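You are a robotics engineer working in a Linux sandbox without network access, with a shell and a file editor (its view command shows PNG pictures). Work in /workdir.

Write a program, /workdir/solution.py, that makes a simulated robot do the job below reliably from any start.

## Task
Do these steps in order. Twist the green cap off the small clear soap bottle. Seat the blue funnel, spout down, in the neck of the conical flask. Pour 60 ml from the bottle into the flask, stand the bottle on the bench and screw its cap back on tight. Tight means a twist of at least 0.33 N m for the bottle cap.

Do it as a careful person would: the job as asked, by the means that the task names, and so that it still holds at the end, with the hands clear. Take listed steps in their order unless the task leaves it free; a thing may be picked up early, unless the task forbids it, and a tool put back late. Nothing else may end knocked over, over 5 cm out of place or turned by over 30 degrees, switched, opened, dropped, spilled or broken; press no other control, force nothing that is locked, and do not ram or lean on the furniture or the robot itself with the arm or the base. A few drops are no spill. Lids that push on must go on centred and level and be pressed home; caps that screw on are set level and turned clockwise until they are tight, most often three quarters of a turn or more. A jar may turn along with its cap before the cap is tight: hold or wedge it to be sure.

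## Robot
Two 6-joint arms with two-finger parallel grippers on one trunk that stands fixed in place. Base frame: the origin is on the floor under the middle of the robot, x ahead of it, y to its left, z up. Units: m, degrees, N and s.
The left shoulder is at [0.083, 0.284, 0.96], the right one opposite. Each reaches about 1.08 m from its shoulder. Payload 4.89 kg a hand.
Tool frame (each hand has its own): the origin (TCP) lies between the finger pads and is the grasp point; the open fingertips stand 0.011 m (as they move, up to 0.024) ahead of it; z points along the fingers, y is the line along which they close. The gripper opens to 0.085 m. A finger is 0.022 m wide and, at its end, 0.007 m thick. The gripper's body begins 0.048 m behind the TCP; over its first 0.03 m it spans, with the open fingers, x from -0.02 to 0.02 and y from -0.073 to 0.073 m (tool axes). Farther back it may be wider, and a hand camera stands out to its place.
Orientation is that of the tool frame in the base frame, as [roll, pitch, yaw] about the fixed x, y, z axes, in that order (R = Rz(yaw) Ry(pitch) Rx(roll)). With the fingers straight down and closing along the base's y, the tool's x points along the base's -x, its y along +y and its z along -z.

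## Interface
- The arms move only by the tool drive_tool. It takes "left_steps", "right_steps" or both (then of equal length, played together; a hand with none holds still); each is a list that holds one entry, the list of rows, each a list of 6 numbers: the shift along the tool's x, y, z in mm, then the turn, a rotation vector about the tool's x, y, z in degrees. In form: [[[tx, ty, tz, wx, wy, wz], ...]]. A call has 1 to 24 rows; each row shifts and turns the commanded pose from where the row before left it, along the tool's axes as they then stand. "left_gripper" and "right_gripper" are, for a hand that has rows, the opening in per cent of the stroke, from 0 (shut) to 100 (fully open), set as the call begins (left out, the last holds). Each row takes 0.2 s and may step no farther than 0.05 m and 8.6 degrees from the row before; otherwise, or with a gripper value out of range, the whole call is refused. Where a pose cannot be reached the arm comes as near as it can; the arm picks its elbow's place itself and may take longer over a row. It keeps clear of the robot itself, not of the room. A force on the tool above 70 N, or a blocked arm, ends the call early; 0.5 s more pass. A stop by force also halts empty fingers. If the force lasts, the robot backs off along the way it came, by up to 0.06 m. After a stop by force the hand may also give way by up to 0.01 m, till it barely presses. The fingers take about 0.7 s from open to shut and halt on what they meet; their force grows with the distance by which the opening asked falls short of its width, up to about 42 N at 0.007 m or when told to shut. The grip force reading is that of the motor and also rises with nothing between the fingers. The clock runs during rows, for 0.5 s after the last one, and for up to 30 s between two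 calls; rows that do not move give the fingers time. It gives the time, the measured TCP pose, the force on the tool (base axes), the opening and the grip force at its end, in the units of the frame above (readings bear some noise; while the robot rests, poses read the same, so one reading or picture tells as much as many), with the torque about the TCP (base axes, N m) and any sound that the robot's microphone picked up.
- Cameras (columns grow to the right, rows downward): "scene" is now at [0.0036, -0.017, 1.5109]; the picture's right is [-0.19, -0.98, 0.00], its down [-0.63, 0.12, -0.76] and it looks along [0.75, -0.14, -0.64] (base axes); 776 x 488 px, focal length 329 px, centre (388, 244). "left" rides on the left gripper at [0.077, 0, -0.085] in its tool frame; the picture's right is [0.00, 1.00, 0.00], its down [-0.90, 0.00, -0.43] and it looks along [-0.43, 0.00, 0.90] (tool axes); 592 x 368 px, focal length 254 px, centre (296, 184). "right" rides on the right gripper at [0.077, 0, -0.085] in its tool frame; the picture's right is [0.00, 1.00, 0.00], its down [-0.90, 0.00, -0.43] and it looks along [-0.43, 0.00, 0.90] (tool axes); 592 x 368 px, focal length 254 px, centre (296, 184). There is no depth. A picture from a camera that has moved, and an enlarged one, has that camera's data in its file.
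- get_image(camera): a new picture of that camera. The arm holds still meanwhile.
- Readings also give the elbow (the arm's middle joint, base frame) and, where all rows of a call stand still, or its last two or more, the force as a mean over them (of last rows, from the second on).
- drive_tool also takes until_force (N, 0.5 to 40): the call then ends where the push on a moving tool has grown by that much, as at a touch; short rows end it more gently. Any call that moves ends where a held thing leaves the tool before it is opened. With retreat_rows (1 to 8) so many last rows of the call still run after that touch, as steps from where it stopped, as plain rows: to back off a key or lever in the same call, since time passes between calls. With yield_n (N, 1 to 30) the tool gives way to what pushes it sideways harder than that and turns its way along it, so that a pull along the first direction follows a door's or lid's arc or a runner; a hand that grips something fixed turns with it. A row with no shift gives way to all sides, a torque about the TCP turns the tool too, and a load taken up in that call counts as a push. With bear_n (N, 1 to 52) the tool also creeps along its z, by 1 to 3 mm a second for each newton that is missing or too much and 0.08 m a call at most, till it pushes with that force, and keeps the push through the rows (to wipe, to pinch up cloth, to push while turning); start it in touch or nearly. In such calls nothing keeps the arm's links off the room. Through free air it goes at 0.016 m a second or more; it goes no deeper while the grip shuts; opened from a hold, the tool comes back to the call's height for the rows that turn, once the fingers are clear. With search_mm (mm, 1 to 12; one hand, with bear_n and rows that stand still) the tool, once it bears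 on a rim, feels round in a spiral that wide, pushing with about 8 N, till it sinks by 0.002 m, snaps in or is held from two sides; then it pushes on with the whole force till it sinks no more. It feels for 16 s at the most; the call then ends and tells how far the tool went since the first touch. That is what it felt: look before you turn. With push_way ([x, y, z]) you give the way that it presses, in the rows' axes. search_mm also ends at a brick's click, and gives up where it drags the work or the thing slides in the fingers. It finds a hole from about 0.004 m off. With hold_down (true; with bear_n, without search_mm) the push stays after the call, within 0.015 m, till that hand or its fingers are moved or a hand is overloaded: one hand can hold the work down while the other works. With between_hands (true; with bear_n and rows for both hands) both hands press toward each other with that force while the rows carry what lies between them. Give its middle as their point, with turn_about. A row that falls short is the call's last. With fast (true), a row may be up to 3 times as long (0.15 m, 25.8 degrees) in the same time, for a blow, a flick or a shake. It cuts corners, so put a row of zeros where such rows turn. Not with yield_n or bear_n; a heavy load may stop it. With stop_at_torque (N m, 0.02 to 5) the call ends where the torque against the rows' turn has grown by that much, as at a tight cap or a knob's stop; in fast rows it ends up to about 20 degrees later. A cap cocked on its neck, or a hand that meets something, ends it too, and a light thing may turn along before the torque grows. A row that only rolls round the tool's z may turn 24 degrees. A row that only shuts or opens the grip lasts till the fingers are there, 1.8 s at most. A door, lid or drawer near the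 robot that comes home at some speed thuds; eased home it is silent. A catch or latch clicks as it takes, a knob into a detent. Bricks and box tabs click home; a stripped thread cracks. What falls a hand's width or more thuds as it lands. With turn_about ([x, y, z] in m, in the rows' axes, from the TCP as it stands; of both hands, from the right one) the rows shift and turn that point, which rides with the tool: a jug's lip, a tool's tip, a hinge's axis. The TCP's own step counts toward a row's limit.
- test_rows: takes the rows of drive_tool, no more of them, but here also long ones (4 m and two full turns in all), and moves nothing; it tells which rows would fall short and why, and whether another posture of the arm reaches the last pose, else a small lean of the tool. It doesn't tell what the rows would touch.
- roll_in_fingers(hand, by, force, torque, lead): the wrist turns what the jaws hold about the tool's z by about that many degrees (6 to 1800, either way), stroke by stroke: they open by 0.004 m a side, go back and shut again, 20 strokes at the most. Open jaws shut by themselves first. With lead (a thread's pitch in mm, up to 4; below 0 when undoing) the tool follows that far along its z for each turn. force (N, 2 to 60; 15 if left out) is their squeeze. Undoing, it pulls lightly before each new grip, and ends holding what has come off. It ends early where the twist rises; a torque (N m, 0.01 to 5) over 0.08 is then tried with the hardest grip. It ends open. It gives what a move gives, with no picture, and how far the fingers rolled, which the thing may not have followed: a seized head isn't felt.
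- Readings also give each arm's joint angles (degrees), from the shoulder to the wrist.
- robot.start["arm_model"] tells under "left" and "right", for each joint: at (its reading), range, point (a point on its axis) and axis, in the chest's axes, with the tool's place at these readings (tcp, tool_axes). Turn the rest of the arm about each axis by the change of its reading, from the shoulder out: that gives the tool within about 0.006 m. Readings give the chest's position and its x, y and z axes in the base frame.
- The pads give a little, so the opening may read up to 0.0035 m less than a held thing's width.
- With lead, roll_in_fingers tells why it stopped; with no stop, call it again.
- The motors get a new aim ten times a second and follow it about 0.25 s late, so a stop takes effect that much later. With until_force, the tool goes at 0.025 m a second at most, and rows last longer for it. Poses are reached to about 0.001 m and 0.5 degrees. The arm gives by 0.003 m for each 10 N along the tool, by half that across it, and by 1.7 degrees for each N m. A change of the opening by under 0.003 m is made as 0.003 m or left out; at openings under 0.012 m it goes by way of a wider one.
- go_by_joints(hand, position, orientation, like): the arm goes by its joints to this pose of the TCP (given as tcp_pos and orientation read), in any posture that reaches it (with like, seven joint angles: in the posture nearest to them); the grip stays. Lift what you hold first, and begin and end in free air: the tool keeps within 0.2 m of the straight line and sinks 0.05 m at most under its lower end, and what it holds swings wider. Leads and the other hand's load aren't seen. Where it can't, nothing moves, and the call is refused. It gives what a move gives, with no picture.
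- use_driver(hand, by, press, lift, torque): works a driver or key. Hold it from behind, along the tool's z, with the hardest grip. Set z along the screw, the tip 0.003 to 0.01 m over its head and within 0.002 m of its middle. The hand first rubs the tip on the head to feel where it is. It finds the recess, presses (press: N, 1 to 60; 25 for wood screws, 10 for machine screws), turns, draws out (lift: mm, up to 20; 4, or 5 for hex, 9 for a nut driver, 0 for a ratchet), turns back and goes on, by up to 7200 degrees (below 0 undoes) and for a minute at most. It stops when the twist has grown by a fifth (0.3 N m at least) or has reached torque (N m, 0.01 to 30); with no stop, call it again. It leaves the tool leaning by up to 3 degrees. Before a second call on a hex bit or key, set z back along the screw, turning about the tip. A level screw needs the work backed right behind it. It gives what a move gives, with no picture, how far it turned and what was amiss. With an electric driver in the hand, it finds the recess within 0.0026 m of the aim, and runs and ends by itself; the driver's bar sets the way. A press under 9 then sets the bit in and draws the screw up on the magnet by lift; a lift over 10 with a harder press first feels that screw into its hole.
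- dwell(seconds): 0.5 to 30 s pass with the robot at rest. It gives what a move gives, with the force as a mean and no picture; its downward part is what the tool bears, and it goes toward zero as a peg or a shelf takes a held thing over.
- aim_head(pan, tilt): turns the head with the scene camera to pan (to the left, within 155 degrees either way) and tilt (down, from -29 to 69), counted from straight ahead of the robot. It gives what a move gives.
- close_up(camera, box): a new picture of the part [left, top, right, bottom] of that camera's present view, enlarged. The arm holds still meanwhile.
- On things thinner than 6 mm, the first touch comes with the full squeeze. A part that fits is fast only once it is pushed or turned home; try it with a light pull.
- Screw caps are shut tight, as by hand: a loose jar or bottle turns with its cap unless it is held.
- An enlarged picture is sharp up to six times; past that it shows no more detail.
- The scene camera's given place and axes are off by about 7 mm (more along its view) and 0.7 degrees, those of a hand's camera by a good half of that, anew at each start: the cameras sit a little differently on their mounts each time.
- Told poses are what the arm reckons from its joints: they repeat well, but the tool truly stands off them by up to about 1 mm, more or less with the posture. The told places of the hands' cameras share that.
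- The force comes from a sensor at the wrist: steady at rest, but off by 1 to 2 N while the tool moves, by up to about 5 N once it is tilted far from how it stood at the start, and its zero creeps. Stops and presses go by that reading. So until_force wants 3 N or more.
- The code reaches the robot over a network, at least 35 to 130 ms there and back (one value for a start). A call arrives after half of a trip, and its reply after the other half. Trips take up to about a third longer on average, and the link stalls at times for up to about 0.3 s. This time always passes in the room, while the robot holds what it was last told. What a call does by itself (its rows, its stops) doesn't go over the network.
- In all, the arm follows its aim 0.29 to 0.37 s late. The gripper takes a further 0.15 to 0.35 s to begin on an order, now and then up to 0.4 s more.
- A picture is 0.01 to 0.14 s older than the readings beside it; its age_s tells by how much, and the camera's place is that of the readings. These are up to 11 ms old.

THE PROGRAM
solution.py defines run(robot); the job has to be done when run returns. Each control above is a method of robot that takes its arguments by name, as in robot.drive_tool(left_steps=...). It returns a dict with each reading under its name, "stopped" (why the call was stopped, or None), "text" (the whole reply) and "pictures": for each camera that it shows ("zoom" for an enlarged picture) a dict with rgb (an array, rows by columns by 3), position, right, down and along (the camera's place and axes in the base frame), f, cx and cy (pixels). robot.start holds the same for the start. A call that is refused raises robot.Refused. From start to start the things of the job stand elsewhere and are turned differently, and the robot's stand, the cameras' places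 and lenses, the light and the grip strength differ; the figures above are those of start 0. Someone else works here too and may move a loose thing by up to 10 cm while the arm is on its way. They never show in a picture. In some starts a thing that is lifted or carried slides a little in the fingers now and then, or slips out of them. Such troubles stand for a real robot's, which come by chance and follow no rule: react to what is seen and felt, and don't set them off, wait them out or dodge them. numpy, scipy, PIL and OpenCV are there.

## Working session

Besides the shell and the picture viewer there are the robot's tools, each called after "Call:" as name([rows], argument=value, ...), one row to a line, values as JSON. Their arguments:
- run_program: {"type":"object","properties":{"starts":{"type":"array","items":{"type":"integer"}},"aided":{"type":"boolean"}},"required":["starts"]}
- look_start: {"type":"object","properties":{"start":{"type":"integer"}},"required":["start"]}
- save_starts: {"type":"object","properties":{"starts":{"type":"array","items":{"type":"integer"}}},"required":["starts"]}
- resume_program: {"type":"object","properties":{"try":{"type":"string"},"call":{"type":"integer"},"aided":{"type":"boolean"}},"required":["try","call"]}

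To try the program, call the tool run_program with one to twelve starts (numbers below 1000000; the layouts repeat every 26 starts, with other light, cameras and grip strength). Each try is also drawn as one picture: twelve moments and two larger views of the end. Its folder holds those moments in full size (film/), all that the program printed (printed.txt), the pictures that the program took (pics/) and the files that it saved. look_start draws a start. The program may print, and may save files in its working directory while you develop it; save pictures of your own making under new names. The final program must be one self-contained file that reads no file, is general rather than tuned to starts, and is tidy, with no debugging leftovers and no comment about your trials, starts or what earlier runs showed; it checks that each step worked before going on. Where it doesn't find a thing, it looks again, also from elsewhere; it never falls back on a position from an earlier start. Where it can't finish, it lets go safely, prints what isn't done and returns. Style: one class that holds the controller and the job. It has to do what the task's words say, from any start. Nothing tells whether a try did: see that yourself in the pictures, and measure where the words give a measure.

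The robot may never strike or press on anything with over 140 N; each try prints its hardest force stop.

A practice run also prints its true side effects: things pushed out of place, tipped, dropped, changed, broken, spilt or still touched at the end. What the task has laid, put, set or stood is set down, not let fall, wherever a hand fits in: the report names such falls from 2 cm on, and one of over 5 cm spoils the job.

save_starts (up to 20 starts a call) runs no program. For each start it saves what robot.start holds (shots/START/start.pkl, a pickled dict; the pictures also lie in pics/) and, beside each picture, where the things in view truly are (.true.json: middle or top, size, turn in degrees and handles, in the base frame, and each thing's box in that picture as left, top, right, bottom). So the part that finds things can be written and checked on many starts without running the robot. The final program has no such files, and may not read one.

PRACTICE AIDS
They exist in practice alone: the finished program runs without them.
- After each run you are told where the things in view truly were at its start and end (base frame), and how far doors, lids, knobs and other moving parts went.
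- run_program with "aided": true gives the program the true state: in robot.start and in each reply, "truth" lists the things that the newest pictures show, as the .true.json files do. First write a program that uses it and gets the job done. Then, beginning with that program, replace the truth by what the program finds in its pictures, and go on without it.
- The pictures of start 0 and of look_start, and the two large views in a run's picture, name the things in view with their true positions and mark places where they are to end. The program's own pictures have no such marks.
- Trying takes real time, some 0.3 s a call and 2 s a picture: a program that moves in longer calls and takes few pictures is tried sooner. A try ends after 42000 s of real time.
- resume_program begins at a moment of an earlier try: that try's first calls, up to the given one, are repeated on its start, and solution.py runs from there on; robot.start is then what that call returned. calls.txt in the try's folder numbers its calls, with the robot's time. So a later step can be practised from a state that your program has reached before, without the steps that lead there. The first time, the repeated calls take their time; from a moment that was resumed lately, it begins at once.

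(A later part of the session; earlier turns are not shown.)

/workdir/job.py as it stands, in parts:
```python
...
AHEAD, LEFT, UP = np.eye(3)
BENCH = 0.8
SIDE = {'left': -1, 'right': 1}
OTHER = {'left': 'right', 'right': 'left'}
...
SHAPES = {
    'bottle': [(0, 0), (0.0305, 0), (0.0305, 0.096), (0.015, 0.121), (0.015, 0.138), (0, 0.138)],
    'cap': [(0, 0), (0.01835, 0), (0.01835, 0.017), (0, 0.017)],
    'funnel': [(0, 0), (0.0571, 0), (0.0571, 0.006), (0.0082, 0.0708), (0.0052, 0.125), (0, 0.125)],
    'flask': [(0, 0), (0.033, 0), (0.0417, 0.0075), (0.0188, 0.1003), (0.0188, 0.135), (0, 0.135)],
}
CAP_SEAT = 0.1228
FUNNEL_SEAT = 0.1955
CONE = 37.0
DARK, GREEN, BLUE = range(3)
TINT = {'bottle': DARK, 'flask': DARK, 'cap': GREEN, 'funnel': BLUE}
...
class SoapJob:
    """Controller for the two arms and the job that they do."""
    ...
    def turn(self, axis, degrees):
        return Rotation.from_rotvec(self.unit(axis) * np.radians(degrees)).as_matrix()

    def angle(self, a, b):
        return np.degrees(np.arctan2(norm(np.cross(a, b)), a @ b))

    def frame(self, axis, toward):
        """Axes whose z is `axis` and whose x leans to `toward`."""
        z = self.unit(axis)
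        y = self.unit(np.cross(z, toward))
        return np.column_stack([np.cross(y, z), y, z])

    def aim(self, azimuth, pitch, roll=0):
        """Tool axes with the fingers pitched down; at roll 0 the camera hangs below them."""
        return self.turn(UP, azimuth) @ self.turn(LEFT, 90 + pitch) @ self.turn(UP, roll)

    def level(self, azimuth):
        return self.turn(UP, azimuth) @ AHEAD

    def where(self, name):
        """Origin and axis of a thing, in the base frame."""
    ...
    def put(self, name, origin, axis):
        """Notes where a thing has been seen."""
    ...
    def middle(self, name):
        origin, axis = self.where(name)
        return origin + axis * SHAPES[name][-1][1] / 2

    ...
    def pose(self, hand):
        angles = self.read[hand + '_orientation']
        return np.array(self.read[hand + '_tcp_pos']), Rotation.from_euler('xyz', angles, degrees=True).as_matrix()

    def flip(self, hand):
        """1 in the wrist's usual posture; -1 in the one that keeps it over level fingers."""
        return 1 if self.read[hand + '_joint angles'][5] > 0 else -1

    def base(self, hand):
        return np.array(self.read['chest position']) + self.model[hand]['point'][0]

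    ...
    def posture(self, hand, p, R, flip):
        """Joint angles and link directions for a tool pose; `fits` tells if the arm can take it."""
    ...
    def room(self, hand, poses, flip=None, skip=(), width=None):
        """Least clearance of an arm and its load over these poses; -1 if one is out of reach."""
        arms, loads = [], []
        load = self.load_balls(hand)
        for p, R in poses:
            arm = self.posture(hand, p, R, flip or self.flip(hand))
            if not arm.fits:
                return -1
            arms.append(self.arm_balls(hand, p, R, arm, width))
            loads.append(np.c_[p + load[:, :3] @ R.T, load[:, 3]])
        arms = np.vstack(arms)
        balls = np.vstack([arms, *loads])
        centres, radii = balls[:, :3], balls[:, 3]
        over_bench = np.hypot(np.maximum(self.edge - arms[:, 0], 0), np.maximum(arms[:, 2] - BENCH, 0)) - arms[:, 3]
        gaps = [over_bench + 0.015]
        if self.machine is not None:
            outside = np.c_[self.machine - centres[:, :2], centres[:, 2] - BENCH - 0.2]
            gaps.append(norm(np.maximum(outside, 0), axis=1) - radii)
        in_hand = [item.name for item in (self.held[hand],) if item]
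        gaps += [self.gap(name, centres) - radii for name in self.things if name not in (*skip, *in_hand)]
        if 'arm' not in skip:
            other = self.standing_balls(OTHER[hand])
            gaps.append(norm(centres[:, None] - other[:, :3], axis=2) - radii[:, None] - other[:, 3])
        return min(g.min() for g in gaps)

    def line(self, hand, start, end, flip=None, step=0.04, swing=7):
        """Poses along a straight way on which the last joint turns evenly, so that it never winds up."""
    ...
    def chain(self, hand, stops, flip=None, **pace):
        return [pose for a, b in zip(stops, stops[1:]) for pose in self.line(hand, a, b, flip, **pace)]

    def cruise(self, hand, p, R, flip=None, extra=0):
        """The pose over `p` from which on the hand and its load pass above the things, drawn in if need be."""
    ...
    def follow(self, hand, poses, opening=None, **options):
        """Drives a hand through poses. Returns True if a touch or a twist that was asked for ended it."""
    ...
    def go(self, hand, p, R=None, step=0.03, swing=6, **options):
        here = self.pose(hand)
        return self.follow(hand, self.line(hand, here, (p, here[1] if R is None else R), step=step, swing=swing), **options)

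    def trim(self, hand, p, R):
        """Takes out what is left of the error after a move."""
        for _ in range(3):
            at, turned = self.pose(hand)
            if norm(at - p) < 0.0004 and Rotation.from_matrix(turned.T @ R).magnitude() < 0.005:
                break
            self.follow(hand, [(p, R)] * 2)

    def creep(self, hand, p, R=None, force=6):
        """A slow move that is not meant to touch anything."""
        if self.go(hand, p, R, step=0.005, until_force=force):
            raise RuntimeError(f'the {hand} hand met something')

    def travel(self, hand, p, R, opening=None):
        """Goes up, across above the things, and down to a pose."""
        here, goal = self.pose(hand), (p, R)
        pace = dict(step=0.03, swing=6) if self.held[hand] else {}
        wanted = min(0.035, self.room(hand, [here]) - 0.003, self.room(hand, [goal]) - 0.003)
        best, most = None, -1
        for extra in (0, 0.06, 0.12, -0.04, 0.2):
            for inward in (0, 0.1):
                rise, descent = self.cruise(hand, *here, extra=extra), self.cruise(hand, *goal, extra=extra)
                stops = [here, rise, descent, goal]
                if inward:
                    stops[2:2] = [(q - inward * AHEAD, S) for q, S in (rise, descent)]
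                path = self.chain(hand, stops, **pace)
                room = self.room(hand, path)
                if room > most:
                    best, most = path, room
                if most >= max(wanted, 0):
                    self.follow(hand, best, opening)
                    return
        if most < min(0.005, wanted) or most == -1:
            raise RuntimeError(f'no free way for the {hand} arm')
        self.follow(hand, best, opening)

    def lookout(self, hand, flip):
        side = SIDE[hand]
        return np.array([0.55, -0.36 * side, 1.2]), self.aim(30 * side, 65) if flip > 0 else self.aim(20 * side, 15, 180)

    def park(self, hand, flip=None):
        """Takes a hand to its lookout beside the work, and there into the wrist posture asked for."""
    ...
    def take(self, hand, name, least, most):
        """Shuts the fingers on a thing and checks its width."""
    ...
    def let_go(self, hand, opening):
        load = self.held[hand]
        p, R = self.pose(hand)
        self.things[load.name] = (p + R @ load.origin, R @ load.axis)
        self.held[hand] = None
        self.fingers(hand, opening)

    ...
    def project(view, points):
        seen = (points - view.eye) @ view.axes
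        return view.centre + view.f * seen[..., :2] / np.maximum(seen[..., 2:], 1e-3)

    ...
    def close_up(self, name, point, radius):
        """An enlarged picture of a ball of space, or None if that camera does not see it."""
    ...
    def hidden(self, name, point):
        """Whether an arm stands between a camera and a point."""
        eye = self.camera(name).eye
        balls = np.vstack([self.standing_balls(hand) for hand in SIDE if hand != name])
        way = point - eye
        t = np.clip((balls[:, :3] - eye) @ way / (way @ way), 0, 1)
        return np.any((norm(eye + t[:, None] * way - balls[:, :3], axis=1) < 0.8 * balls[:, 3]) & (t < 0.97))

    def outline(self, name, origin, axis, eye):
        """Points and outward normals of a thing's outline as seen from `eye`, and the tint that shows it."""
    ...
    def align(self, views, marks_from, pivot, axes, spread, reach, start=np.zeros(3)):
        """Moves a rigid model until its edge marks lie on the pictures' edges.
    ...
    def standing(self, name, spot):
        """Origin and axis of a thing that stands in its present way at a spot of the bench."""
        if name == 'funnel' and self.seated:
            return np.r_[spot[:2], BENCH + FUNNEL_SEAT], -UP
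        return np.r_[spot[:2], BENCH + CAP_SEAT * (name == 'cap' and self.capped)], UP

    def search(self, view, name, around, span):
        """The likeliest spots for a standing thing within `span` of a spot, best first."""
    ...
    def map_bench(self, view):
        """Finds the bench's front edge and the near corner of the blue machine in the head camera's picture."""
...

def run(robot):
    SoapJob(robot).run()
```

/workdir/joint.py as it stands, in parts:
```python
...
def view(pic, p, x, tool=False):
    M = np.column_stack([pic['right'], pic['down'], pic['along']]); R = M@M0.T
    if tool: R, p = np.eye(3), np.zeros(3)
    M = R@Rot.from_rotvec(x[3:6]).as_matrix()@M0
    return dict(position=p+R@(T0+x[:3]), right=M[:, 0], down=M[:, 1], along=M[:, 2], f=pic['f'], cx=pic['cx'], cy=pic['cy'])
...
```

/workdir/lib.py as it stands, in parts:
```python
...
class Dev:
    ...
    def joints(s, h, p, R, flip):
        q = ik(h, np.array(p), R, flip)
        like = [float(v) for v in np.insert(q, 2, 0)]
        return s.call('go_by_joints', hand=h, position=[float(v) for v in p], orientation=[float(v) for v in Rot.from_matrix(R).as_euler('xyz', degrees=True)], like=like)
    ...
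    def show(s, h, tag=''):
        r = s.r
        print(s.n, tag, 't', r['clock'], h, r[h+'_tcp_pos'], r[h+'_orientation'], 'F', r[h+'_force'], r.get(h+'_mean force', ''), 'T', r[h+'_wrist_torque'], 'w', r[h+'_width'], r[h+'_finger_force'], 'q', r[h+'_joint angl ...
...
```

View /workdir/tmp/m.png

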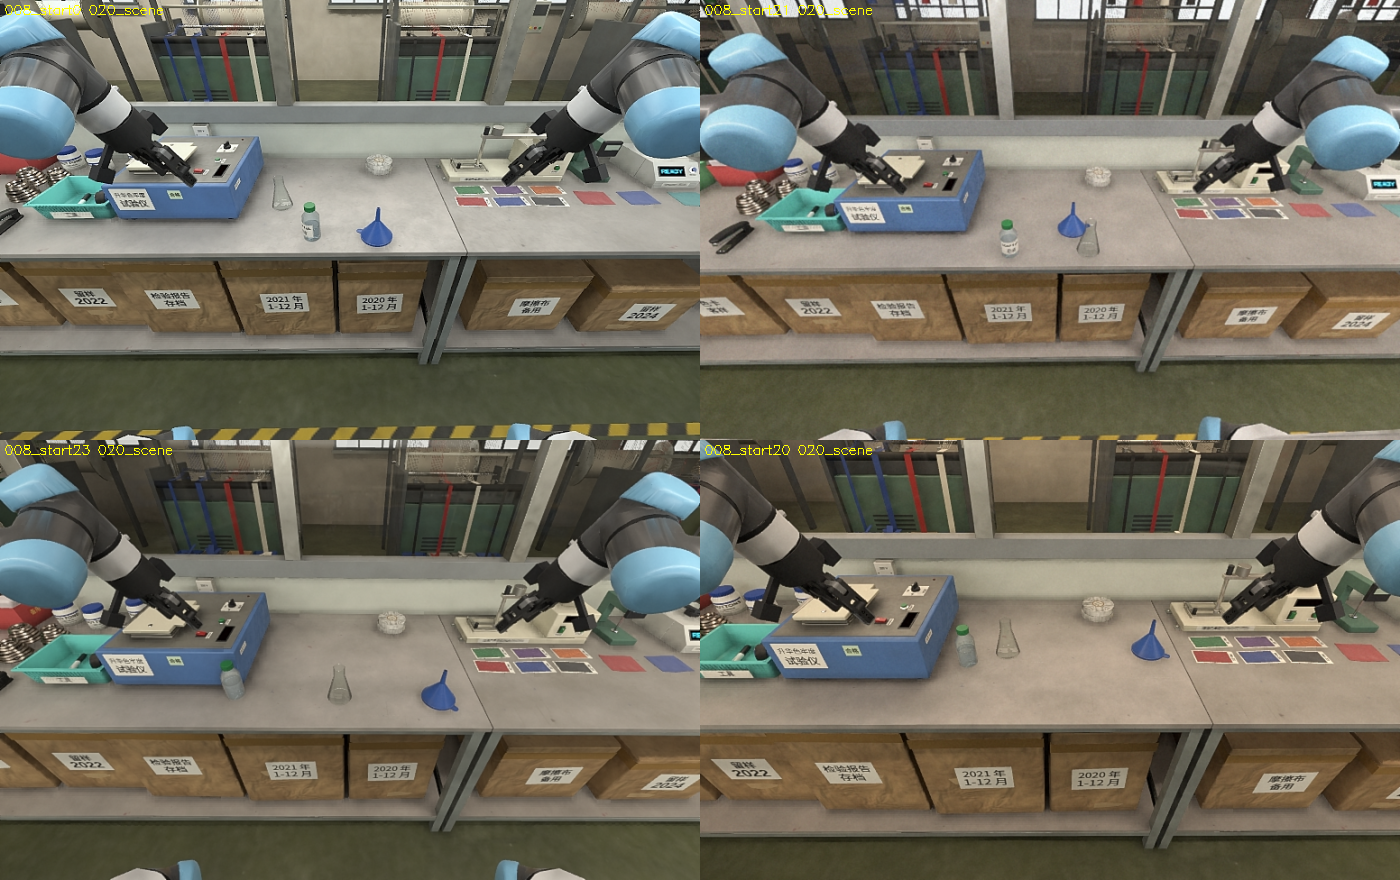

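```bash
cd /workdir; cp job.py tmp/job_v1.py; python3 - <<'E'
s = open('job.py').read()
s = s.replace('''

def run(robot):
    SoapJob(robot).run()
''', '''
    def locate(self, name):
        """Finds a standing thing, if need be after the arms have drawn back to look from elsewhere."""
        if self.find(name):
            return self.where(name)[0]
        for hand in SIDE:
            if not self.held[hand]:
                self.back_off(hand)
                self.park(hand)
        if not self.find(name):
            raise RuntimeError(f'the {name} was not found')
        return self.where(name)[0]

    def examine(self, name, cameras, shift=0.004, tilt=3.0):
        """Measures a thing's place and lean from several cameras; gives the best share of its outline that fits."""
        origin, axis = self.where(name)
        radius, height = np.max(SHAPES[name], axis=0)
        centre = self.middle(name)
        views = [self.close_up(camera, centre, np.hypot(radius, height / 2) + 2 * shift)
                 for camera in cameras if not self.hidden(camera, centre)]
        views = [view for view in views if view]
        if not views:
            return 0
        pivot = next((self.pose(hand)[0] for hand, load in self.held.items() if load and load.name == name), centre)
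        move, rotation, shares = self.align(views, lambda eye: self.outline(name, origin, axis, eye), pivot,
                                            self.frame(axis, LEFT + 0.3 * AHEAD), [shift] * 3 + [tilt, tilt, 0],
                                            shift + np.radians(tilt) * height / 2)
        self.note('examine', name, move.round(4), round(self.angle(axis, rotation @ axis), 2), np.round(shares, 2))
        if max(shares) > 0.4:
            self.put(name, pivot + move + rotation @ (origin - pivot), rotation @ axis)
        return max(shares)

    # ------------------------------------------------------------------ picking and placing

    def choose(self, hand, flip, options, skip=(), width=None):
        """Of (cost, poses) options, the one with the most clearance for its cost, as (merit, poses)."""
        best = (-1, None)
        for cost, poses in sorted(options, key=lambda option: option[0]):
            if ROOMY - cost <= best[0]:
                break
            room = self.room(hand, poses, flip, skip, width)
            if room > 0.004:
                descent = self.line(hand, poses[0], self.cruise(hand, *poses[0], flip), flip, step=0.05)
                room = min(room, ROOMY, self.room(hand, descent, flip, skip, width))
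                stretch = max(0, 25 - min(self.posture(hand, p, R, flip).joints[3] for p, R in poses))
                if room > 0.004 and room - cost - 0.0005 * stretch > best[0]:
                    best = (room - cost - 0.0005 * stretch, poses)
        return best

    @staticmethod
    def run_in(p, R, length):
        return [(p - back * R[:, 2], R) for back in (length, length / 2, 0)]

    def bottle_grasp(self, hand, origin, pitches=(5,)):
        """Level fingers round the bottle's body."""
        p = origin + 0.06 * UP
        options = [(0.0001 * abs(swing) + 0.001 * (pitch - 5),
                    self.run_in(p, self.aim(self.bearing(hand, p) + swing, pitch, 180), 0.075))
                   for pitch in pitches for swing in range(-70, 71, 7)]
        return self.choose(hand, -1, options, ('bottle', 'arm'), 0.085)

    def cap_grasp(self, hand, origin, facing=None):
        """Upright fingers round the cap, with the camera looking toward `facing` if that can be."""
        p = origin + CAP_GRIP * UP
        facing = self.bearing(hand, p) if facing is None else facing
        options = [(0.0001 * abs(swing), self.run_in(p, self.aim(facing + swing, 90), 0.06)) for swing in range(-90, 91, 15)]
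        return self.choose(hand, 1, options, ('cap', 'bottle', 'arm') if origin[2] > BENCH + 0.1 else ('cap', 'arm'), 0.06)

    def spout_grasp(self, hand, origin):
        """Slanting fingers round the spout of the funnel as it stands on its mouth."""
        options = []
        for pitch in (45, 55, 35):
            for swing in range(-70, 71, 10):
                R = self.aim(self.bearing(hand, origin) + swing, pitch)
                options.append((0.0001 * abs(swing) + 0.0005 * abs(pitch - 45),
                                self.run_in(origin + 0.103 * UP - 0.005 * R[:, 2], R, 0.07)))
        return self.choose(hand, 1, options, ('funnel', 'arm'), 0.06)

    def back_off(self, hand):
        """Draws empty fingers back from whatever they may stand round."""
        p, R = self.pose(hand)
        if self.room(hand, [(p, R)]) < 0.02:
            for length in (0.075, 0.05, 0.03):
                if self.posture(hand, p - length * R[:, 2], R, self.flip(hand)).fits:
                    return self.go(hand, p - length * R[:, 2], step=0.02)

    def reach_for(self, hand, name, grasp_at, opening):
        """Brings the open fingers round a standing thing, and looks again at each stage in case it was moved."""
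        for _ in range(5):
            planned = self.where(name)[0]
            poses = grasp_at(planned)[1]
            if poses is None:
                raise RuntimeError(f'no room for the {hand} hand at the {name}')
            for stage, (p, R) in enumerate((self.cruise(hand, *poses[0]), poses[0], poses[-1])):
                shift = self.where(name)[0] - planned
                if stage == 0:
                    self.travel(hand, p, R, opening)
                elif stage == 1:
                    self.go(hand, p + shift, R)
                elif self.go(hand, p + shift, R, step=0.005, until_force=4):
                    self.go(hand, *poses[0])
                    self.locate(name)
                    break
                at = self.pose(hand)[0]
                if norm(self.locate(name) - planned) > 0.012 or norm(self.pose(hand)[0] - at) > 0.01:
                    self.back_off(hand)
                    break
            else:
                return self.trim(hand, p + self.where(name)[0] - planned, R)
        raise RuntimeError(f'the {hand} hand did not get to the {name}')

    def holding(self, hand, origin, axis, toward):
        """The tool pose that puts the load at a place, with the fingers pointing as near `toward` as can be."""
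        load = self.held[hand]
        R = self.frame(axis, toward) @ self.frame(load.axis, UP if abs(load.axis[2]) < 0.95 else AHEAD).T
        return origin - R @ load.origin, R

    def touch_down(self, hand, p, R, spare=0.006):
        """Lowers the load slowly to a pose, and a little beyond, until it is borne."""
        if not self.go(hand, p + 0.004 * UP, R, step=0.003, until_force=4):
            if not self.go(hand, p - spare * UP, R, step=0.001, until_force=4):
                raise RuntimeError(f'the {self.held[hand].name} found nothing to rest on')
        return self.pose(hand)[0][2] - p[2]

    def free_spots(self, name, distances, near):
        """Spots on the bare front of the bench that keep these distances from other things, nearest first."""
        spots = np.mgrid[0.06:0.32:0.02, -0.34:0.34:0.02, 0:1].reshape(3, -1).T + [self.edge, 0, BENCH]
        for other in self.things:
            if other != name:
                spots = spots[norm((spots - self.where(other)[0])[:, :2], axis=1) > distances[other]]
        if self.machine is not None:
            spots = spots[norm(np.maximum(self.machine - spots[:, :2], 0), axis=1) > 0.12]
        return spots[np.argsort(norm((spots - near)[:, :2], axis=1))]

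    def work_spot(self, holder):
        """Where the bottle can stand so that both hands get at it and it is out of the way of the rest."""
        actual = self.where('bottle')
        distances = {'flask': 0.19, 'funnel': 0.17, 'cap': 0.13}
        spots = self.free_spots('bottle', distances, actual[0])
        if not self.held[holder] or abs(actual[0][2] - BENCH) < 0.003:
            spots = [*(actual[0] * [1, 1, 0] + BENCH * UP for _ in spots[:1] if norm((spots[0] - actual[0])[:2]) < 0.015), *spots]
        best, most = None, -1
        kept = self.held[holder]
        self.held[holder] = None
        for spot in spots:
            if norm((spot - self.base(OTHER[holder]))[:2]) < 0.86:
                self.things['bottle'] = (spot, UP)
                merits = [self.bottle_grasp(holder, spot)[0], self.cap_grasp(OTHER[holder], spot + CAP_SEAT * UP)[0]]
                if not self.seated:
                    merits.append(self.spout_grasp(self.funnel_hands()[0], self.where('funnel')[0])[0] + 0.008)
                if min(merits) > most:
                    best, most = spot, min(merits)
                if most > ROOMY - 0.008:
                    break
        self.things['bottle'], self.held[holder] = actual, kept
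        if best is None:
            raise RuntimeError('no free place for the bottle')
        return best

    def hold_bottle(self, hand, pitches=(5,)):
        if not self.held[hand]:
            if self.flip(hand) > 0:
                self.park(hand, -1)
            name = 'cap' if self.capped else 'bottle'
            self.reach_for(hand, name, lambda at: self.bottle_grasp(hand, at * [1, 1, 0] + BENCH * UP, pitches), 100)
            self.take(hand, 'bottle', 0.055, 0.064)

    def stand_bottle(self, hand, spot):
        """Stands the held bottle on the bench and keeps hold of it."""
        options = []
        for swing in range(-70, 71, 7):
            p, R = self.holding(hand, spot, UP, self.level(self.bearing(hand, spot) + swing))
            options.append((0.0001 * abs(swing), [(p + 0.025 * UP, R), *self.run_in(p, R, 0.075)]))
        poses = self.choose(hand, -1, options, ('arm',), 0.085)[1]
        if poses is None:
            raise RuntimeError('no room to stand the bottle')
        self.travel(hand, *poses[0])
        self.examine('bottle', [hand, OTHER[hand]], 0.003, 2)
        self.touch_down(hand, *self.holding(hand, spot, UP, poses[0][1][:, 2]), 0.015)

    def release_bottle(self, hand):
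        self.let_go(hand, 100)
        self.things['bottle'] = self.standing('bottle', self.where('bottle')[0])
        self.back_off(hand)

    # ------------------------------------------------------------------ the cap

    def steady_bottle(self):
        """Gets the bottle held upright where the other hand reaches its cap. Gives the holding hand."""
        for _ in range(3):
            holder = next((hand for hand in SIDE if self.held[hand] and self.held[hand].name == 'bottle'), None)
            if holder is None:
                self.locate('cap' if self.capped else 'bottle')
                origin = self.where('bottle')[0]
                holder = max(SIDE, key=lambda hand: self.bottle_grasp(hand, origin, (5, 18, 32))[0] + 0.02 * (hand == 'left'))
                self.hold_bottle(holder, (5, 18, 32))
            spot = self.work_spot(holder)
            if norm(self.where('bottle')[0] - spot) > 0.005:
                self.stand_bottle(holder, spot)
            if self.pose(holder)[1][2, 2] > -0.17:
                return holder
            self.release_bottle(holder)
        raise RuntimeError('the bottle could not be held level')

    def uncap(self):
        if self.capped:
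            holder = self.steady_bottle()
            capper = OTHER[holder]
            if self.flip(capper) < 0:
                self.park(capper, 1)
            self.reach_for(capper, 'cap', lambda at: self.cap_grasp(capper, at), 70)
            cap = self.where('cap')[0]
            for _ in range(3):
                reply = self.call('roll_in_fingers', hand=capper, by=-900, force=40, lead=-THREAD)
                if 'come off' in str(reply['stopped']):
                    break
            p, R = self.pose(capper)
            self.capped = False
            self.things['cap'] = (p - CAP_GRIP * UP, UP)
            self.take(capper, 'cap', 0.032, 0.04)
            self.creep(capper, p + 0.035 * UP, force=8)
            self.examine('cap', [capper, holder])
        for capper in SIDE:
            if self.held[capper] and self.held[capper].name == 'cap':
                self.lay_cap(capper)
        for holder in SIDE:
            if self.held[holder]:
                self.release_bottle(holder)

    def lay_cap(self, hand):
        bottle = self.where('bottle')[0]
        for spot in self.free_spots('cap', {'bottle': 0.15, 'flask': 0.17, 'funnel': 0.15}, bottle - 0.1 * SIDE[hand] * LEFT):
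            merit, poses = self.cap_grasp(hand, spot) if norm((spot - self.base(hand))[:2]) < 0.84 else (-1, None)
            if merit > ROOMY - 0.01:
                p, R = self.holding(hand, spot, UP, poses[0][1][:, 0])
                self.travel(hand, p + 0.02 * UP, R)
                self.touch_down(hand, p, R)
                self.let_go(hand, 70)
                self.things['cap'] = (spot, UP)
                self.go(hand, p + 0.06 * UP)
                return self.locate('cap')
        raise RuntimeError('no free place for the cap')

    # ------------------------------------------------------------------ the funnel

    def funnel_hands(self):
        """Which hand picks the funnel up, and which takes it over and seats it."""
        flask, funnel = self.where('flask')[0], self.where('funnel')[0]
        far = {hand: max(norm((funnel - self.base(hand))[:2]), norm((flask - self.base(OTHER[hand]))[:2]) - 0.05) for hand in SIDE}
        picker = 'right' if far['right'] < max(far['left'], 1.03) else 'left'
        return picker, OTHER[picker]

    def pinch(self, hand, around):
        """Poses that lead the fingers along the funnel's wall onto its rim, `around` degrees from its nearest side."""
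        origin, axis = self.where('funnel')
        outward = self.turn(axis, around) @ self.frame(axis, -AHEAD)[:, 0]
        R = self.frame(np.cos(np.radians(PINCH)) * axis - np.sin(np.radians(PINCH)) * outward,
                       np.cross(axis, outward) * -SIDE[hand])
        return self.run_in(origin + 0.056 * outward - 0.006 * R[:, 2], R, 0.07)

    def find_tab(self, view):
        """The way from the funnel's axis to the tab on its rim, or None if it does not show."""
        origin, axis = self.where('funnel')
        best, most = None, 0.5
        for around in range(0, 360, 4):
            outward = self.turn(axis, around) @ self.frame(axis, -AHEAD)[:, 0]
            along = np.cross(axis, outward)
            spots = [origin + r * outward + t * along for r in (0.063, 0.068, 0.073) for t in (-0.004, 0.004, -0.018, 0.018)]
            pixels = self.project(view, np.array(spots))
            blue = map_coordinates(view.tints[BLUE], pixels.T[::-1] - 0.5, order=1, cval=np.nan).reshape(3, 2, 2)
            contrast = np.min(blue[:, 0].min(1) - blue[:, 1].max(1))
            if contrast > most:
                best, most = outward, contrast
        self.note('tab', best, most)
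        return best

    def hand_over(self, picker, seater):
        """Turns the funnel's mouth to the other hand, which pinches its rim."""
        axis = -SIDE[picker] * LEFT
        self.travel(picker, *self.holding(picker, np.array([0.74, 0, BENCH + 0.28]), axis, self.aim(0, 30)[:, 2]))
        self.examine('funnel', [seater, picker, 'scene'])
        p, R = self.pinch(seater, 0)[0]
        self.travel(seater, p - 0.05 * R[:, 2], R, 100)
        if self.examine('funnel', [seater, picker, 'scene']) < 0.4:
            raise RuntimeError('the funnel was not made out in the hand')
        tab = self.find_tab(self.picture(seater))
        origin, axis = self.where('funnel')
        options = [(0.0002 * abs(around), self.pinch(seater, around)) for around in range(-60, 61, 10)]
        options = [(cost, poses) for cost, poses in options
                   if tab is None or self.angle(self.frame(axis, poses[-1][0] - origin)[:, 0], tab) > 35]
        poses = self.choose(seater, 1, options, ('funnel',), 0.04)[1]
        if poses is None:
            raise RuntimeError('no room to take the funnel over')
        self.go(seater, *poses[0], opening=40)
        self.creep(seater, *poses[-1], force=4)
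        self.take(seater, 'funnel', 0, 0.012)
        self.let_go(picker, 60)
        p, R = self.pose(picker)
        self.go(picker, p + 0.04 * axis - 0.05 * R[:, 2])

    def seat_pose(self, hand, azimuth):
        return self.holding(hand, self.standing('flask', self.where('flask')[0])[0] + FUNNEL_SEAT * UP, -UP, self.level(azimuth))

    def seat_funnel(self):
        picker, seater = self.funnel_hands()
        if not any(self.held.values()):
            for hand in SIDE:
                self.park(hand, 1)
            self.locate('funnel')
            picker, seater = self.funnel_hands()
            self.reach_for(picker, 'funnel', lambda at: self.spout_grasp(picker, at), 70)
            self.take(picker, 'funnel', 0.007, 0.017)
            self.hand_over(picker, seater)
        self.examine('funnel', [seater, picker, 'scene'], 0.004, 8)
        self.park(picker)
        for _ in range(4):
            flask = self.locate('flask')
            bearing = self.bearing(seater, flask)
            options = []
            for swing in range(-80, 81, 10):
                p, R = self.seat_pose(seater, bearing + swing)
                options.append((0.0001 * abs(swing), [(p + 0.085 * UP, R), (p, R), (p - 0.05 * R[:, 2], R)]))
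            poses = self.choose(seater, 1, options, ('flask',), 0.03)[1]
            if poses is None:
                raise RuntimeError('no room at the flask')
            self.travel(seater, *poses[0])
            if norm(self.locate('flask') - flask) < 0.012:
                break
        azimuth = np.degrees(np.arctan2(poses[0][1][1, 2], poses[0][1][0, 2]))
        self.examine('funnel', [seater, picker, 'scene'], 0.003, 3)
        p, R = self.seat_pose(seater, azimuth)
        self.go(seater, p + 0.075 * UP, R)
        early = self.touch_down(seater, p, R, 0.012)
        self.note('seat early', early)
        self.let_go(seater, 30)
        self.seated = True
        self.things['funnel'] = self.standing('funnel', self.where('flask')[0])
        self.creep(seater, self.pose(seater)[0] - 0.05 * R[:, 2])
        self.park(seater)
        self.examine('funnel', ['left', 'right', 'scene'], 0.003, 4)


def run(robot):
    SoapJob(robot).run()
''')
s = s.replace("CONE = 37.0\n", "CAP_GRIP = 0.025\nTHREAD = 3\nPINCH = 33\nROOMY = 0.03\n")
open('job.py','w').write(s)
E
cat > fake.py <<'E'
"""Kinematic stand-in: checks planning only."""
import sys, pickle, json, glob, time, traceback
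from job import *
np.set_printoptions(suppress=True, precision=3, linewidth=200)
class Robot:
    class Refused(Exception): pass
def truth(s):
    t = json.load(open(glob.glob(f'/workdir/shots/{s}/pics/*scene.true.json')[0]))
    t = t if isinstance(t, list) else t.get('things', t)
    return {x['name']: x for x in t}
class Fake(SoapJob):
    def __init__(s, n, rng=None, verbose=False):
        r = Robot(); r.start = pickle.load(open(f'/workdir/shots/{n}/start.pkl', 'rb'))
        super().__init__(r); s.read = dict(r.start); s.t = 0; s.verbose = verbose; s.least = 1; s.rng = rng
        T = truth(n)
        for k, v in (('bottle', 'soap bottle'), ('funnel', 'funnel'), ('flask', 'conical flask')):
            s.things[k] = (np.r_[T[v]['centre'][:2], BENCH], UP)
        s.edge, *m = pickle.load(open('/workdir/tmp/bench.pkl', 'rb'))[n]; s.machine = np.array(m)
        if rng is not None:
            for _ in range(100):
                k = rng.choice(list(s.things)); a = rng.uniform(0, 6.28); o = s.things[k][0]+rng.uniform(0.05, 0.1)*np.array([np.cos(a), np.sin(a), 0])
                rad = dict(bottle=.031, funnel=.07, flask=.042)
                if o[0] > s.edge+rad[k] and norm(np.maximum(s.machine-o[:2], 0)) > rad[k]+0.02 and all(norm(o-s.things[j][0]) > rad[k]+rad[j]+0.02 for j in s.things if j != k):
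                    s.things[k] = (o, UP); s.moved = (k, o); break
        for h in SIDE: s.place(h, *s.lookout(h, 1), 1)
    def place(s, h, p, R, flip):
        a = s.posture(h, p, R, flip)
        s.read[h+'_tcp_pos'] = list(p); s.read[h+'_orientation'] = list(Rotation.from_matrix(R).as_euler('xyz', degrees=True)); s.read[h+'_joint angles'] = list(a.joints)
        return a
    def note(s, *w):
        if s.verbose: print('   #', *w)
    def call(s, control, **a):
        stopped = None
        if control == 'drive_tool':
            for h in SIDE:
                if h+'_steps' not in a: continue
                rows = a[h+'_steps'][0]; s.t += 0.2*len(rows)+0.6
                if h+'_gripper' in a:
                    w = a[h+'_gripper']*0.00085
                    if w == 0:
                        p, R = s.pose(h)
                        w = 0.037 if R[2, 2] < -0.98 else 0.0605 if s.flip(h) < 0 else 0.012 if p[2] < 0.95 else 0.002
                    s.read[h+'_width'] = w
                for row in rows:
                    assert norm(row[:3]) <= 50 and (norm(row[3:]) <= 8.6 or (norm(row[:5]) < 1e-6 and abs(row[5]) <= 24)), row
                    p, R = s.pose(h); q0 = np.array(s.read[h+'_joint angles'])
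                    arm = s.place(h, p+R@row[:3]/1000, R@Rotation.from_rotvec(row[3:], degrees=True).as_matrix(), s.flip(h))
                    if not arm.fits: raise RuntimeError(f'FAKE unreachable {h} {s.pose(h)[0]} {arm.joints}')
                    if abs(arm.joints-q0).max() > 30: raise RuntimeError(f'FAKE jump {h} {q0} {arm.joints}')
                    if 'until_force' in a:
                        s.t += max(0, norm(row[:3])/25-0.2)
                        if s.held[h] and norm(row[:3]) < 1.01 and norm(row[:3]) > 0.5:
                            n = s.held[h].name; z = s.where(n)[0][2]
                            if z <= BENCH+{'funnel': FUNNEL_SEAT, 'bottle': 0, 'cap': 0 if z < 0.85 else CAP_SEAT+0.008}[n]: stopped = 'touch'; break
                if s.verbose: print(h, len(rows), np.array(s.read[h+'_tcp_pos']), np.array(s.read[h+'_joint angles']).round(), [f.name for f in traceback.extract_stack()[-5:-2]])
        elif control == 'go_by_joints':
            s.place(a['hand'], np.array(a['position']), Rotation.from_euler('xyz', a['orientation'], degrees=True).as_matrix(), np.sign(a['like'][5])); s.t += 4
        elif control == 'roll_in_fingers':
            h = a['hand']; p, R = s.pose(h); q = s.read[h+'_joint angles'][6]
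            s.place(h, p-0.008*UP*np.sign(a['by']), R@s.turn(UP, SIDE[h]*(160*np.sign(a['by'])*SIDE[h]-q)), 1); s.t += 33
            stopped = 'it has come off' if a['by'] < 0 else 'twist'
        return dict(s.read, stopped=stopped, text='')
    def find(s, *a, **k): s.t += 0.3; return True
    def examine(s, *a, **k): s.t += 0.6; return 1
    def picture(s, *a, **k): return None
    def find_tab(s, *a):
        return s.turn(s.where('funnel')[1], (s.rng or np.random.default_rng(0)).uniform(0, 360))@AHEAD
    def choose(s, *a, **k):
        r = super().choose(*a, **k); s.last = r[0]; return r
if __name__ == '__main__':
    steps = sys.argv[1].split(','); starts = eval(sys.argv[2]); seeds = eval(sys.argv[3]) if len(sys.argv) > 3 else [None]
    bad = 0
    for n in starts:
        for seed in seeds:
            f = Fake(n, None if seed is None else np.random.default_rng(seed*100+n), len(sys.argv) > 4); t = time.process_time(); out = []
            try:
                for st in steps:
                    getattr(f, st)(); out.append(f'{st} {f.t:.0f}s')
                if seed is None: print(n, out, {k: f.where(k)[0][:2] for k in ('bottle', 'cap')}, f'cpu {time.process_time()-t:.1f}')
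            except RuntimeError as e:
                bad += 1; print(n, seed, 'FAIL', st, e, getattr(f, 'moved', ''), [x.name for x in traceback.extract_tb(e.__traceback__)][1:5])
    print('bad', bad)
E
cat > tmp/mkbench.py <<'E'
import sys; sys.path.insert(0,'/workdir')
from fake import *
out={}
for n in range(26):
    r=Robot(); r.start=pickle.load(open(f'/workdir/shots/{n}/start.pkl','rb'))
    j=SoapJob(r); j.map_bench(j.camera('scene', r.start['pictures']['scene']))
    T=truth(n); sw=[(k,v.get('centre',v.get('top'))) for k,v in T.items() if k not in('soap bottle','funnel','conical flask','bottle cap')]
    print(n, round(j.edge,3), j.machine, sw)
    out[n]=(j.edge,*(j.machine if j.machine is not None else (j.edge+0.19,0.42)))
pickle.dump(out,open('/workdir/tmp/bench.pkl','wb'))
E
python3 tmp/mkbench.py
```

```text
0 0.748 [0.921 0.439] []
1 0.685 [0.879 0.322] []
2 0.619 [0.795 0.376] []
3 0.694 [0.858 0.406] []
4 0.628 [0.816 0.394] []
5 0.622 [0.789 0.427] []
6 0.616 [0.792 0.373] []
7 0.616 [0.801 0.373] []
8 0.637 [0.81  0.388] []
9 0.658 [0.852 0.418] []
10 0.664 [0.849 0.322] []
11 0.742 [0.923 0.4  ] []
12 0.679 [0.864 0.391] []
13 0.616 [0.789 0.376] []
14 0.625 [0.792 0.379] []
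15 0.673 [0.852 0.448] []
16 0.667 [0.849 0.433] []
17 0.634 [0.813 0.445] []
18 0.685 [0.867 0.394] []
19 0.658 [0.834 0.376] []
20 0.64 [0.816 0.388] [('heat press tester power switch', [0.895, 0.51, 0.97])]
21 0.661 [0.837 0.331] []
22 0.73 [0.891 0.43 ] []
23 0.574 [0.765 0.382] []
24 0.682 [0.861 0.436] []
25 0.67 [0.843 0.382] []
```

```bash
cd /workdir; wc -l job.py fake.py; ls -la tmp/bench.pkl; timeout 500 python3 fake.py uncap,seat_funnel "range(26)" 2>&1 | cut -c1-250
```

```text
 1027 job.py
   82 fake.py
 1109 total
-rw-r--r-- 1 agent agent 1688 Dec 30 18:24 tmp/bench.pkl
0 None FAIL uncap no free place for the cap  ['uncap', 'lay_cap']
1 None FAIL uncap no free place for the cap  ['uncap', 'lay_cap']
2 None FAIL uncap no free place for the cap  ['uncap', 'lay_cap']
3 None FAIL uncap no free place for the cap  ['uncap', 'lay_cap']
4 None FAIL uncap no free place for the cap  ['uncap', 'lay_cap']
5 None FAIL uncap no free place for the cap  ['uncap', 'lay_cap']
6 None FAIL uncap no free place for the cap  ['uncap', 'lay_cap']
7 None FAIL uncap no free place for the cap  ['uncap', 'lay_cap']
8 None FAIL uncap no free place for the cap  ['uncap', 'lay_cap']
9 None FAIL uncap no free place for the cap  ['uncap', 'lay_cap']
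10 None FAIL uncap no free place for the cap  ['uncap', 'lay_cap']
11 None FAIL uncap no free place for the cap  ['uncap', 'lay_cap']
12 None FAIL uncap no free place for the cap  ['uncap', 'lay_cap']
13 None FAIL uncap no free place for the cap  ['uncap', 'lay_cap']
14 None FAIL uncap no free place for the cap  ['uncap', 'lay_cap']
15 None FAIL uncap no room for the left hand at the cap  ['uncap', 'steady_bottle', 'hold_bottle', 'reach_for']
16 None FAIL uncap no free place for the cap  ['uncap', 'lay_cap']
17 None FAIL uncap no free place for the cap  ['uncap', 'lay_cap']
18 None FAIL uncap no free place for the bottle  ['uncap', 'steady_bottle', 'work_spot']
19 None FAIL uncap no free place for the bottle  ['uncap', 'steady_bottle', 'work_spot']
20 None FAIL uncap no free place for the cap  ['uncap', 'lay_cap']
21 None FAIL uncap no free place for the cap  ['uncap', 'lay_cap']
22 None FAIL uncap no free place for the cap  ['uncap', 'lay_cap']
23 None FAIL uncap no free place for the cap  ['uncap', 'lay_cap']
24 None FAIL uncap no free place for the cap  ['uncap', 'lay_cap']
25 None FAIL uncap no free place for the cap  ['uncap', 'lay_cap']
bad 26
```

```bash
cd /workdir; python3 - <<'E'
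import re
s = open('job.py').read()
def rep(a, b, n=1):
    global s
    assert s.count(a) >= 1, a
    s = s.replace(a, b) if n == 0 else s.replace(a, b, n)
def fn(name, new):
    global s
    m = re.search(r'(    @staticmethod\n)?    def '+name+r'\(.*?(?=\n    def |\n    @static|\n    # ---|\n\ndef run)', s, re.S)
    assert m, name
    s = s[:m.start()]+new.strip('\n')+'\n'+s[m.end():] if new.strip() else s[:m.start()]+s[m.end()+1:]
rep("gaps = [over_bench + 0.015]", "gaps = [over_bench + np.where(arms[:, 3] < 0.015, 0.03, 0.015)]")
fn('travel', '''
    def travel(self, hand, p, R, opening=None):
        """Goes up, across above the things, and down to a pose."""
        here, goal = self.pose(hand), (p, R)
        pace = dict(step=0.03, swing=6) if self.held[hand] else {}
        tight = [max(0, ROOMY - self.room(hand, [end])) for end in (here, goal)]
        best, most = None, 0.004
        for extra, inward in [(extra, inward) for inward in (0, 0.1, 0.2) for extra in (0, 0.06, 0.12, 0.2)]:
            rise, descent = self.cruise(hand, *here, extra=extra), self.cruise(hand, *goal, extra=extra)
            detour = [(q - inward * AHEAD, S) for q, S in (rise, descent) if inward]
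            legs = [self.chain(hand, stops, **pace) for stops in ([here, rise], [rise, *detour, descent], [descent, goal])]
            room = min(self.room(hand, leg) + min(allowance, 0.05) for leg, allowance in zip(legs, (tight[0], 0, tight[1])))
            if room > most:
                best, most = sum(legs, []), room
            if most > ROOMY - 0.004:
                break
        if best is None:
            raise RuntimeError(f'no free way for the {hand} arm')
        self.follow(hand, best, opening)
''')
fn('back_off', '')
rep('''                self.back_off(hand)
                self.park(hand)''', '''                self.park(hand)''')
rep('''                    self.back_off(hand)
                    break''', '''                    break''')
rep('''        self.things['bottle'] = self.standing('bottle', self.where('bottle')[0])
        self.back_off(hand)''', '''        self.things['bottle'] = self.standing('bottle', self.where('bottle')[0])
        self.park(hand)''')
fn('bottle_grasp', '''
    def bottle_grasp(self, hand, origin, pitches=(5,)):
        """Level fingers round the bottle's body."""
        p = origin + 0.06 * UP
        options = [(0.0001 * abs(swing) + 0.0008 * (pitch - 5) + 0.15 * (0.07 - length),
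                    self.run_in(p, self.aim(self.bearing(hand, p) + swing, pitch, 180), length))
                   for pitch in pitches for swing in range(-72, 73, 6) for length in (0.07, 0.02)]
        return self.choose(hand, -1, options, ('bottle', 'arm'), 0.085)
''')
fn('free_spots', '''
    def free_spots(self, name, distances, near):
        """Spots on the bare front of the bench, first those that are near and keep these distances from other things."""
        spots = np.mgrid[0.06:0.36:0.02, -0.4:0.4:0.02, 0:1].reshape(3, -1).T + [self.edge, 0, BENCH]
        spots = np.vstack([np.r_[near[:2], BENCH], spots])
        crowding = np.maximum(self.edge + 0.055 - spots[:, 0], 0)
        for other in self.things:
            if other != name:
                crowding += np.maximum(distances[other] - norm((spots - self.where(other)[0])[:, :2], axis=1), 0)
        if self.machine is not None:
            crowding += np.maximum(0.12 - norm(np.maximum(self.machine - spots[:, :2], 0), axis=1), 0)
        order = np.argsort(norm((spots - near)[:, :2], axis=1) + 8 * crowding)
        return spots[order[(crowding[order] < 0.06) & (spots[order, 0] > self.edge + 0.05)]]
''')
fn('work_spot', '''
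    def work_spot(self, holder):
        """Where the bottle can stand so that both hands get at it and it is out of the way of the rest."""
        actual, load = self.where('bottle'), self.held[holder]
        spots = self.free_spots('bottle', {'flask': 0.19, 'funnel': 0.17, 'cap': 0.13}, actual[0])
        spots = spots[norm((spots - self.base(OTHER[holder]))[:, :2], axis=1) < 0.86]
        best, most = None, 0
        self.held[holder] = None
        for spot in spots[:60]:
            self.things['bottle'] = (spot, UP)
            merit = self.bottle_grasp(holder, spot)[0]
            if merit > most:
                merit = min(merit, self.cap_grasp(OTHER[holder], spot + CAP_SEAT * UP)[0])
            if merit > most and not self.seated:
                merit = min(merit, self.spout_grasp(self.funnel_hands()[0], self.where('funnel')[0])[0] + 0.008)
            if merit > most:
                best, most = spot, merit
            if most > ROOMY - 0.008:
                break
        self.things['bottle'], self.held[holder] = actual, load
        if best is None:
            raise RuntimeError('no free place for the bottle')
        return best
''')
rep("options.append((0.0001 * abs(swing), [(p + 0.025 * UP, R), *self.run_in(p, R, 0.075)]))", "options.append((0.0001 * abs(swing), [(p + 0.025 * UP, R), (p, R)]))")
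rep('''                elif stage == 1:
                    self.go(hand, p + shift, R)
''', '''                elif stage == 1 and norm(p - poses[-1][0]) > 0.05:
                    self.go(hand, p + shift, R)
''')
rep('''                    self.go(hand, *poses[0])
                    self.locate(name)
''', '''                    self.go(hand, *here)
                    self.locate(name)
''')
rep('''                shift = self.where(name)[0] - planned
                if stage == 0:''', '''                shift, here = self.where(name)[0] - planned, self.pose(hand)
                if stage == 0:''')
open('job.py','w').write(s)
E
cat > ed.py <<'E'
import re
class Ed:
    def __init__(s, f='/workdir/job.py'): s.f = f; s.s = open(f).read()
    def __enter__(s): return s
    def __exit__(s, t, *a):
        if t is None: open(s.f, 'w').write(s.s)
    def rep(s, a, b, all=False):
        assert s.s.count(a) == 1 or (all and a in s.s), (s.s.count(a), a)
        s.s = s.s.replace(a, b)
    def span(s, name):
        m = re.search(r'(    @staticmethod\n)?    def '+name+r'\(.*?(?=\n    def |\n    @static|\n    # ---|\n\ndef run)', s.s, re.S)
        assert m, name
        return m.start(), m.end()
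    def fn(s, name, new):
        a, b = s.span(name)
        s.s = s.s[:a]+new.strip('\n')+'\n'+s.s[b:] if new.strip() else s.s[:a]+s.s[b+1:]
    def after(s, name, new):
        a, b = s.span(name)
        s.s = s.s[:b]+'\n'+new.strip('\n')+'\n'+s.s[b:]
E
timeout 550 python3 fake.py uncap,seat_funnel "range(26)" 2>&1 | cut -c1-250
```

```text
/workdir/job.py:287: UserWarning: Gimbal lock detected. Setting third angle to zero since it is not possible to uniquely determine all angles.
  stopped = self.call('drive_tool', **{hand + '_steps': [rows]}, **options)['stopped']
0 ['uncap 93s', 'seat_funnel 157s'] {'bottle': array([ 0.808, -0.26 ]), 'cap': array([ 0.868, -0.4  ])} cpu 0.3
1 ['uncap 91s', 'seat_funnel 161s'] {'bottle': array([0.785, 0.04 ]), 'cap': array([ 0.865, -0.38 ])} cpu 0.3
2 ['uncap 90s', 'seat_funnel 156s'] {'bottle': array([0.679, 0.16 ]), 'cap': array([ 0.679, -0.12 ])} cpu 0.3
3 ['uncap 92s', 'seat_funnel 159s'] {'bottle': array([ 0.834, -0.1  ]), 'cap': array([ 0.894, -0.36 ])} cpu 0.4
4 ['uncap 89s', 'seat_funnel 154s'] {'bottle': array([0.728, 0.12 ]), 'cap': array([ 0.728, -0.04 ])} cpu 0.3
5 ['uncap 92s', 'seat_funnel 158s'] {'bottle': array([0.782, 0.04 ]), 'cap': array([ 0.782, -0.12 ])} cpu 0.3
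6 ['uncap 92s', 'seat_funnel 157s'] {'bottle': array([ 0.816, -0.1  ]), 'cap': array([ 0.816, -0.26 ])} cpu 0.3
7 ['uncap 91s', 'seat_funnel 157s'] {'bottle': array([0.676, 0.18 ]), 'cap': array([ 0.676, -0.14 ])} cpu 0.3
8 ['uncap 90s', 'seat_funnel 155s'] {'bottle': array([0.757, 0.08 ]), 'cap': array([ 0.757, -0.08 ])} cpu 0.3
9 ['uncap 91s', 'seat_funnel 157s'] {'bottle': array([ 0.718, -0.06 ]), 'cap': array([ 0.718, -0.22 ])} cpu 0.3
10 ['uncap 90s', 'seat_funnel 155s'] {'bottle': array([ 0.724, -0.14 ]), 'cap': array([ 0.864, -0.18 ])} cpu 0.3
11 ['uncap 111s', 'seat_funnel 175s'] {'bottle': array([0.802, 0.   ]), 'cap': array([ 0.802, -0.34 ])} cpu 0.5
12 ['uncap 90s', 'seat_funnel 155s'] {'bottle': array([0.739, 0.1  ]), 'cap': array([ 0.739, -0.14 ])} cpu 0.3
13 ['uncap 79s', 'seat_funnel 144s'] {'bottle': array([0.698, 0.033]), 'cap': array([ 0.816, -0.06 ])} cpu 0.3
14 ['uncap 94s', 'seat_funnel 157s'] {'bottle': array([ 0.805, -0.08 ]), 'cap': array([ 0.685, -0.18 ])} cpu 1.1
15 None FAIL uncap no room for the left hand at the cap  ['uncap', 'steady_bottle', 'hold_bottle', 'reach_for']
16 ['uncap 91s', 'seat_funnel 159s'] {'bottle': array([0.727, 0.12 ]), 'cap': array([ 0.727, -0.04 ])} cpu 0.3
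17 ['uncap 111s', 'seat_funnel 175s'] {'bottle': array([ 0.814, -0.2  ]), 'cap': array([ 0.814, -0.36 ])} cpu 0.8
18 ['uncap 93s', 'seat_funnel 160s'] {'bottle': array([ 0.745, -0.36 ]), 'cap': array([ 0.885, -0.4  ])} cpu 0.4
19 ['uncap 90s', 'seat_funnel 156s'] {'bottle': array([0.718, 0.12 ]), 'cap': array([ 0.718, -0.18 ])} cpu 0.3
20 ['uncap 91s', 'seat_funnel 156s'] {'bottle': array([0.74, 0.1 ]), 'cap': array([ 0.74, -0.06])} cpu 0.3
21 ['uncap 89s', 'seat_funnel 159s'] {'bottle': array([0.721, 0.12 ]), 'cap': array([ 0.881, -0.26 ])} cpu 0.3
22 ['uncap 92s', 'seat_funnel 157s'] {'bottle': array([0.79, 0.02]), 'cap': array([ 0.79, -0.14])} cpu 0.3
23 ['uncap 91s', 'seat_funnel 158s'] {'bottle': array([0.634, 0.22 ]), 'cap': array([ 0.634, -0.12 ])} cpu 0.3
24 ['uncap 90s', 'seat_funnel 155s'] {'bottle': array([0.742, 0.1  ]), 'cap': array([ 0.742, -0.06 ])} cpu 0.3
25 ['uncap 91s', 'seat_funnel 156s'] {'bottle': array([0.73, 0.  ]), 'cap': array([ 0.73, -0.16])} cpu 0.3
bad 1
```

```bash
cd /workdir; cat > tmp/t.py <<'E'
import sys; sys.path.insert(0,'/workdir')
from fake import *
f=Fake(15); o=f.where('bottle')[0]; p=o+0.06*UP
print(f.machine, f.edge)
for hand in SIDE:
  for pitch in (5,18,32,45):
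    print(hand,pitch,[ (s, round(f.room(hand,f.run_in(p,f.aim(f.bearing(hand,p)+s,pitch,180),0.02),-1,('bottle','arm'),0.085),3)) for s in range(-48,73,12)])
for pitch in (5,18,32):
    R=f.aim(f.bearing('left',p)-12,pitch,180); print(f.posture('left',p,R,-1).joints, f.cruise('left',p,R,-1)[0], f.posture('left',*f.cruise('left',p,R,-1),-1).joints)
print(f.model['left']['range'])
E
python3 tmp/t.py | sed 's/np.float64//g'
```

```text
[0.852 0.448] 0.6730000000000003
left 5 [(-48, -1), (-36, (-0.047)), (-24, (-0.029)), (-12, (-0.003)), (0, (-0.014)), (12, (-0.044)), (24, (-0.053)), (36, (-0.024)), (48, -1), (60, -1), (72, -1)]
left 18 [(-48, -1), (-36, -1), (-24, (-0.019)), (-12, (-0.015)), (0, (-0.01)), (12, (-0.039)), (24, (-0.05)), (36, -1), (48, -1), (60, -1), (72, -1)]
left 32 [(-48, -1), (-36, -1), (-24, -1), (-12, -1), (0, -1), (12, -1), (24, -1), (36, -1), (48, -1), (60, -1), (72, -1)]
left 45 [(-48, -1), (-36, -1), (-24, -1), (-12, -1), (0, -1), (12, -1), (24, -1), (36, -1), (48, -1), (60, -1), (72, -1)]
right 5 [(-48, -1), (-36, -1), (-24, -1), (-12, -1), (0, -1), (12, -1), (24, -1), (36, -1), (48, -1), (60, -1), (72, -1)]
right 18 [(-48, -1), (-36, -1), (-24, -1), (-12, -1), (0, -1), (12, -1), (24, -1), (36, -1), (48, -1), (60, -1), (72, -1)]
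right 32 [(-48, -1), (-36, -1), (-24, -1), (-12, -1), (0, -1), (12, -1), (24, -1), (36, -1), (48, -1), (60, -1), (72, -1)]
right 45 [(-48, -1), (-36, -1), (-24, -1), (-12, -1), (0, -1), (12, -1), (24, -1), (36, -1), (48, -1), (60, -1), (72, -1)]
[ -6.195  66.399   0.     46.025  16.862 -64.06   -2.439] [1.039 0.285 1.003] [ -6.195  58.889   0.     39.363   2.689 -64.06   -2.439]
[ -5.83   70.754   0.     29.717  -9.356 -65.66   -8.452] [1.029 0.286 0.982] [ -6.012  64.867   0.     23.618 -21.369 -65.488  -8.52 ]
[ -5.032  82.446   0.      0.    -42.114 -69.094 -13.809] [0.98  0.293 0.982] [ -6.101  64.912   0.     17.435 -42.45  -68.215 -14.462]
[[-170.0, 170.0], [-95.0, 112.0], [0.0, 0.0], [2.0, 164.0], [-66.0, 273.0], [-170.0, 170.0], [-175.0, 175.0]]
```

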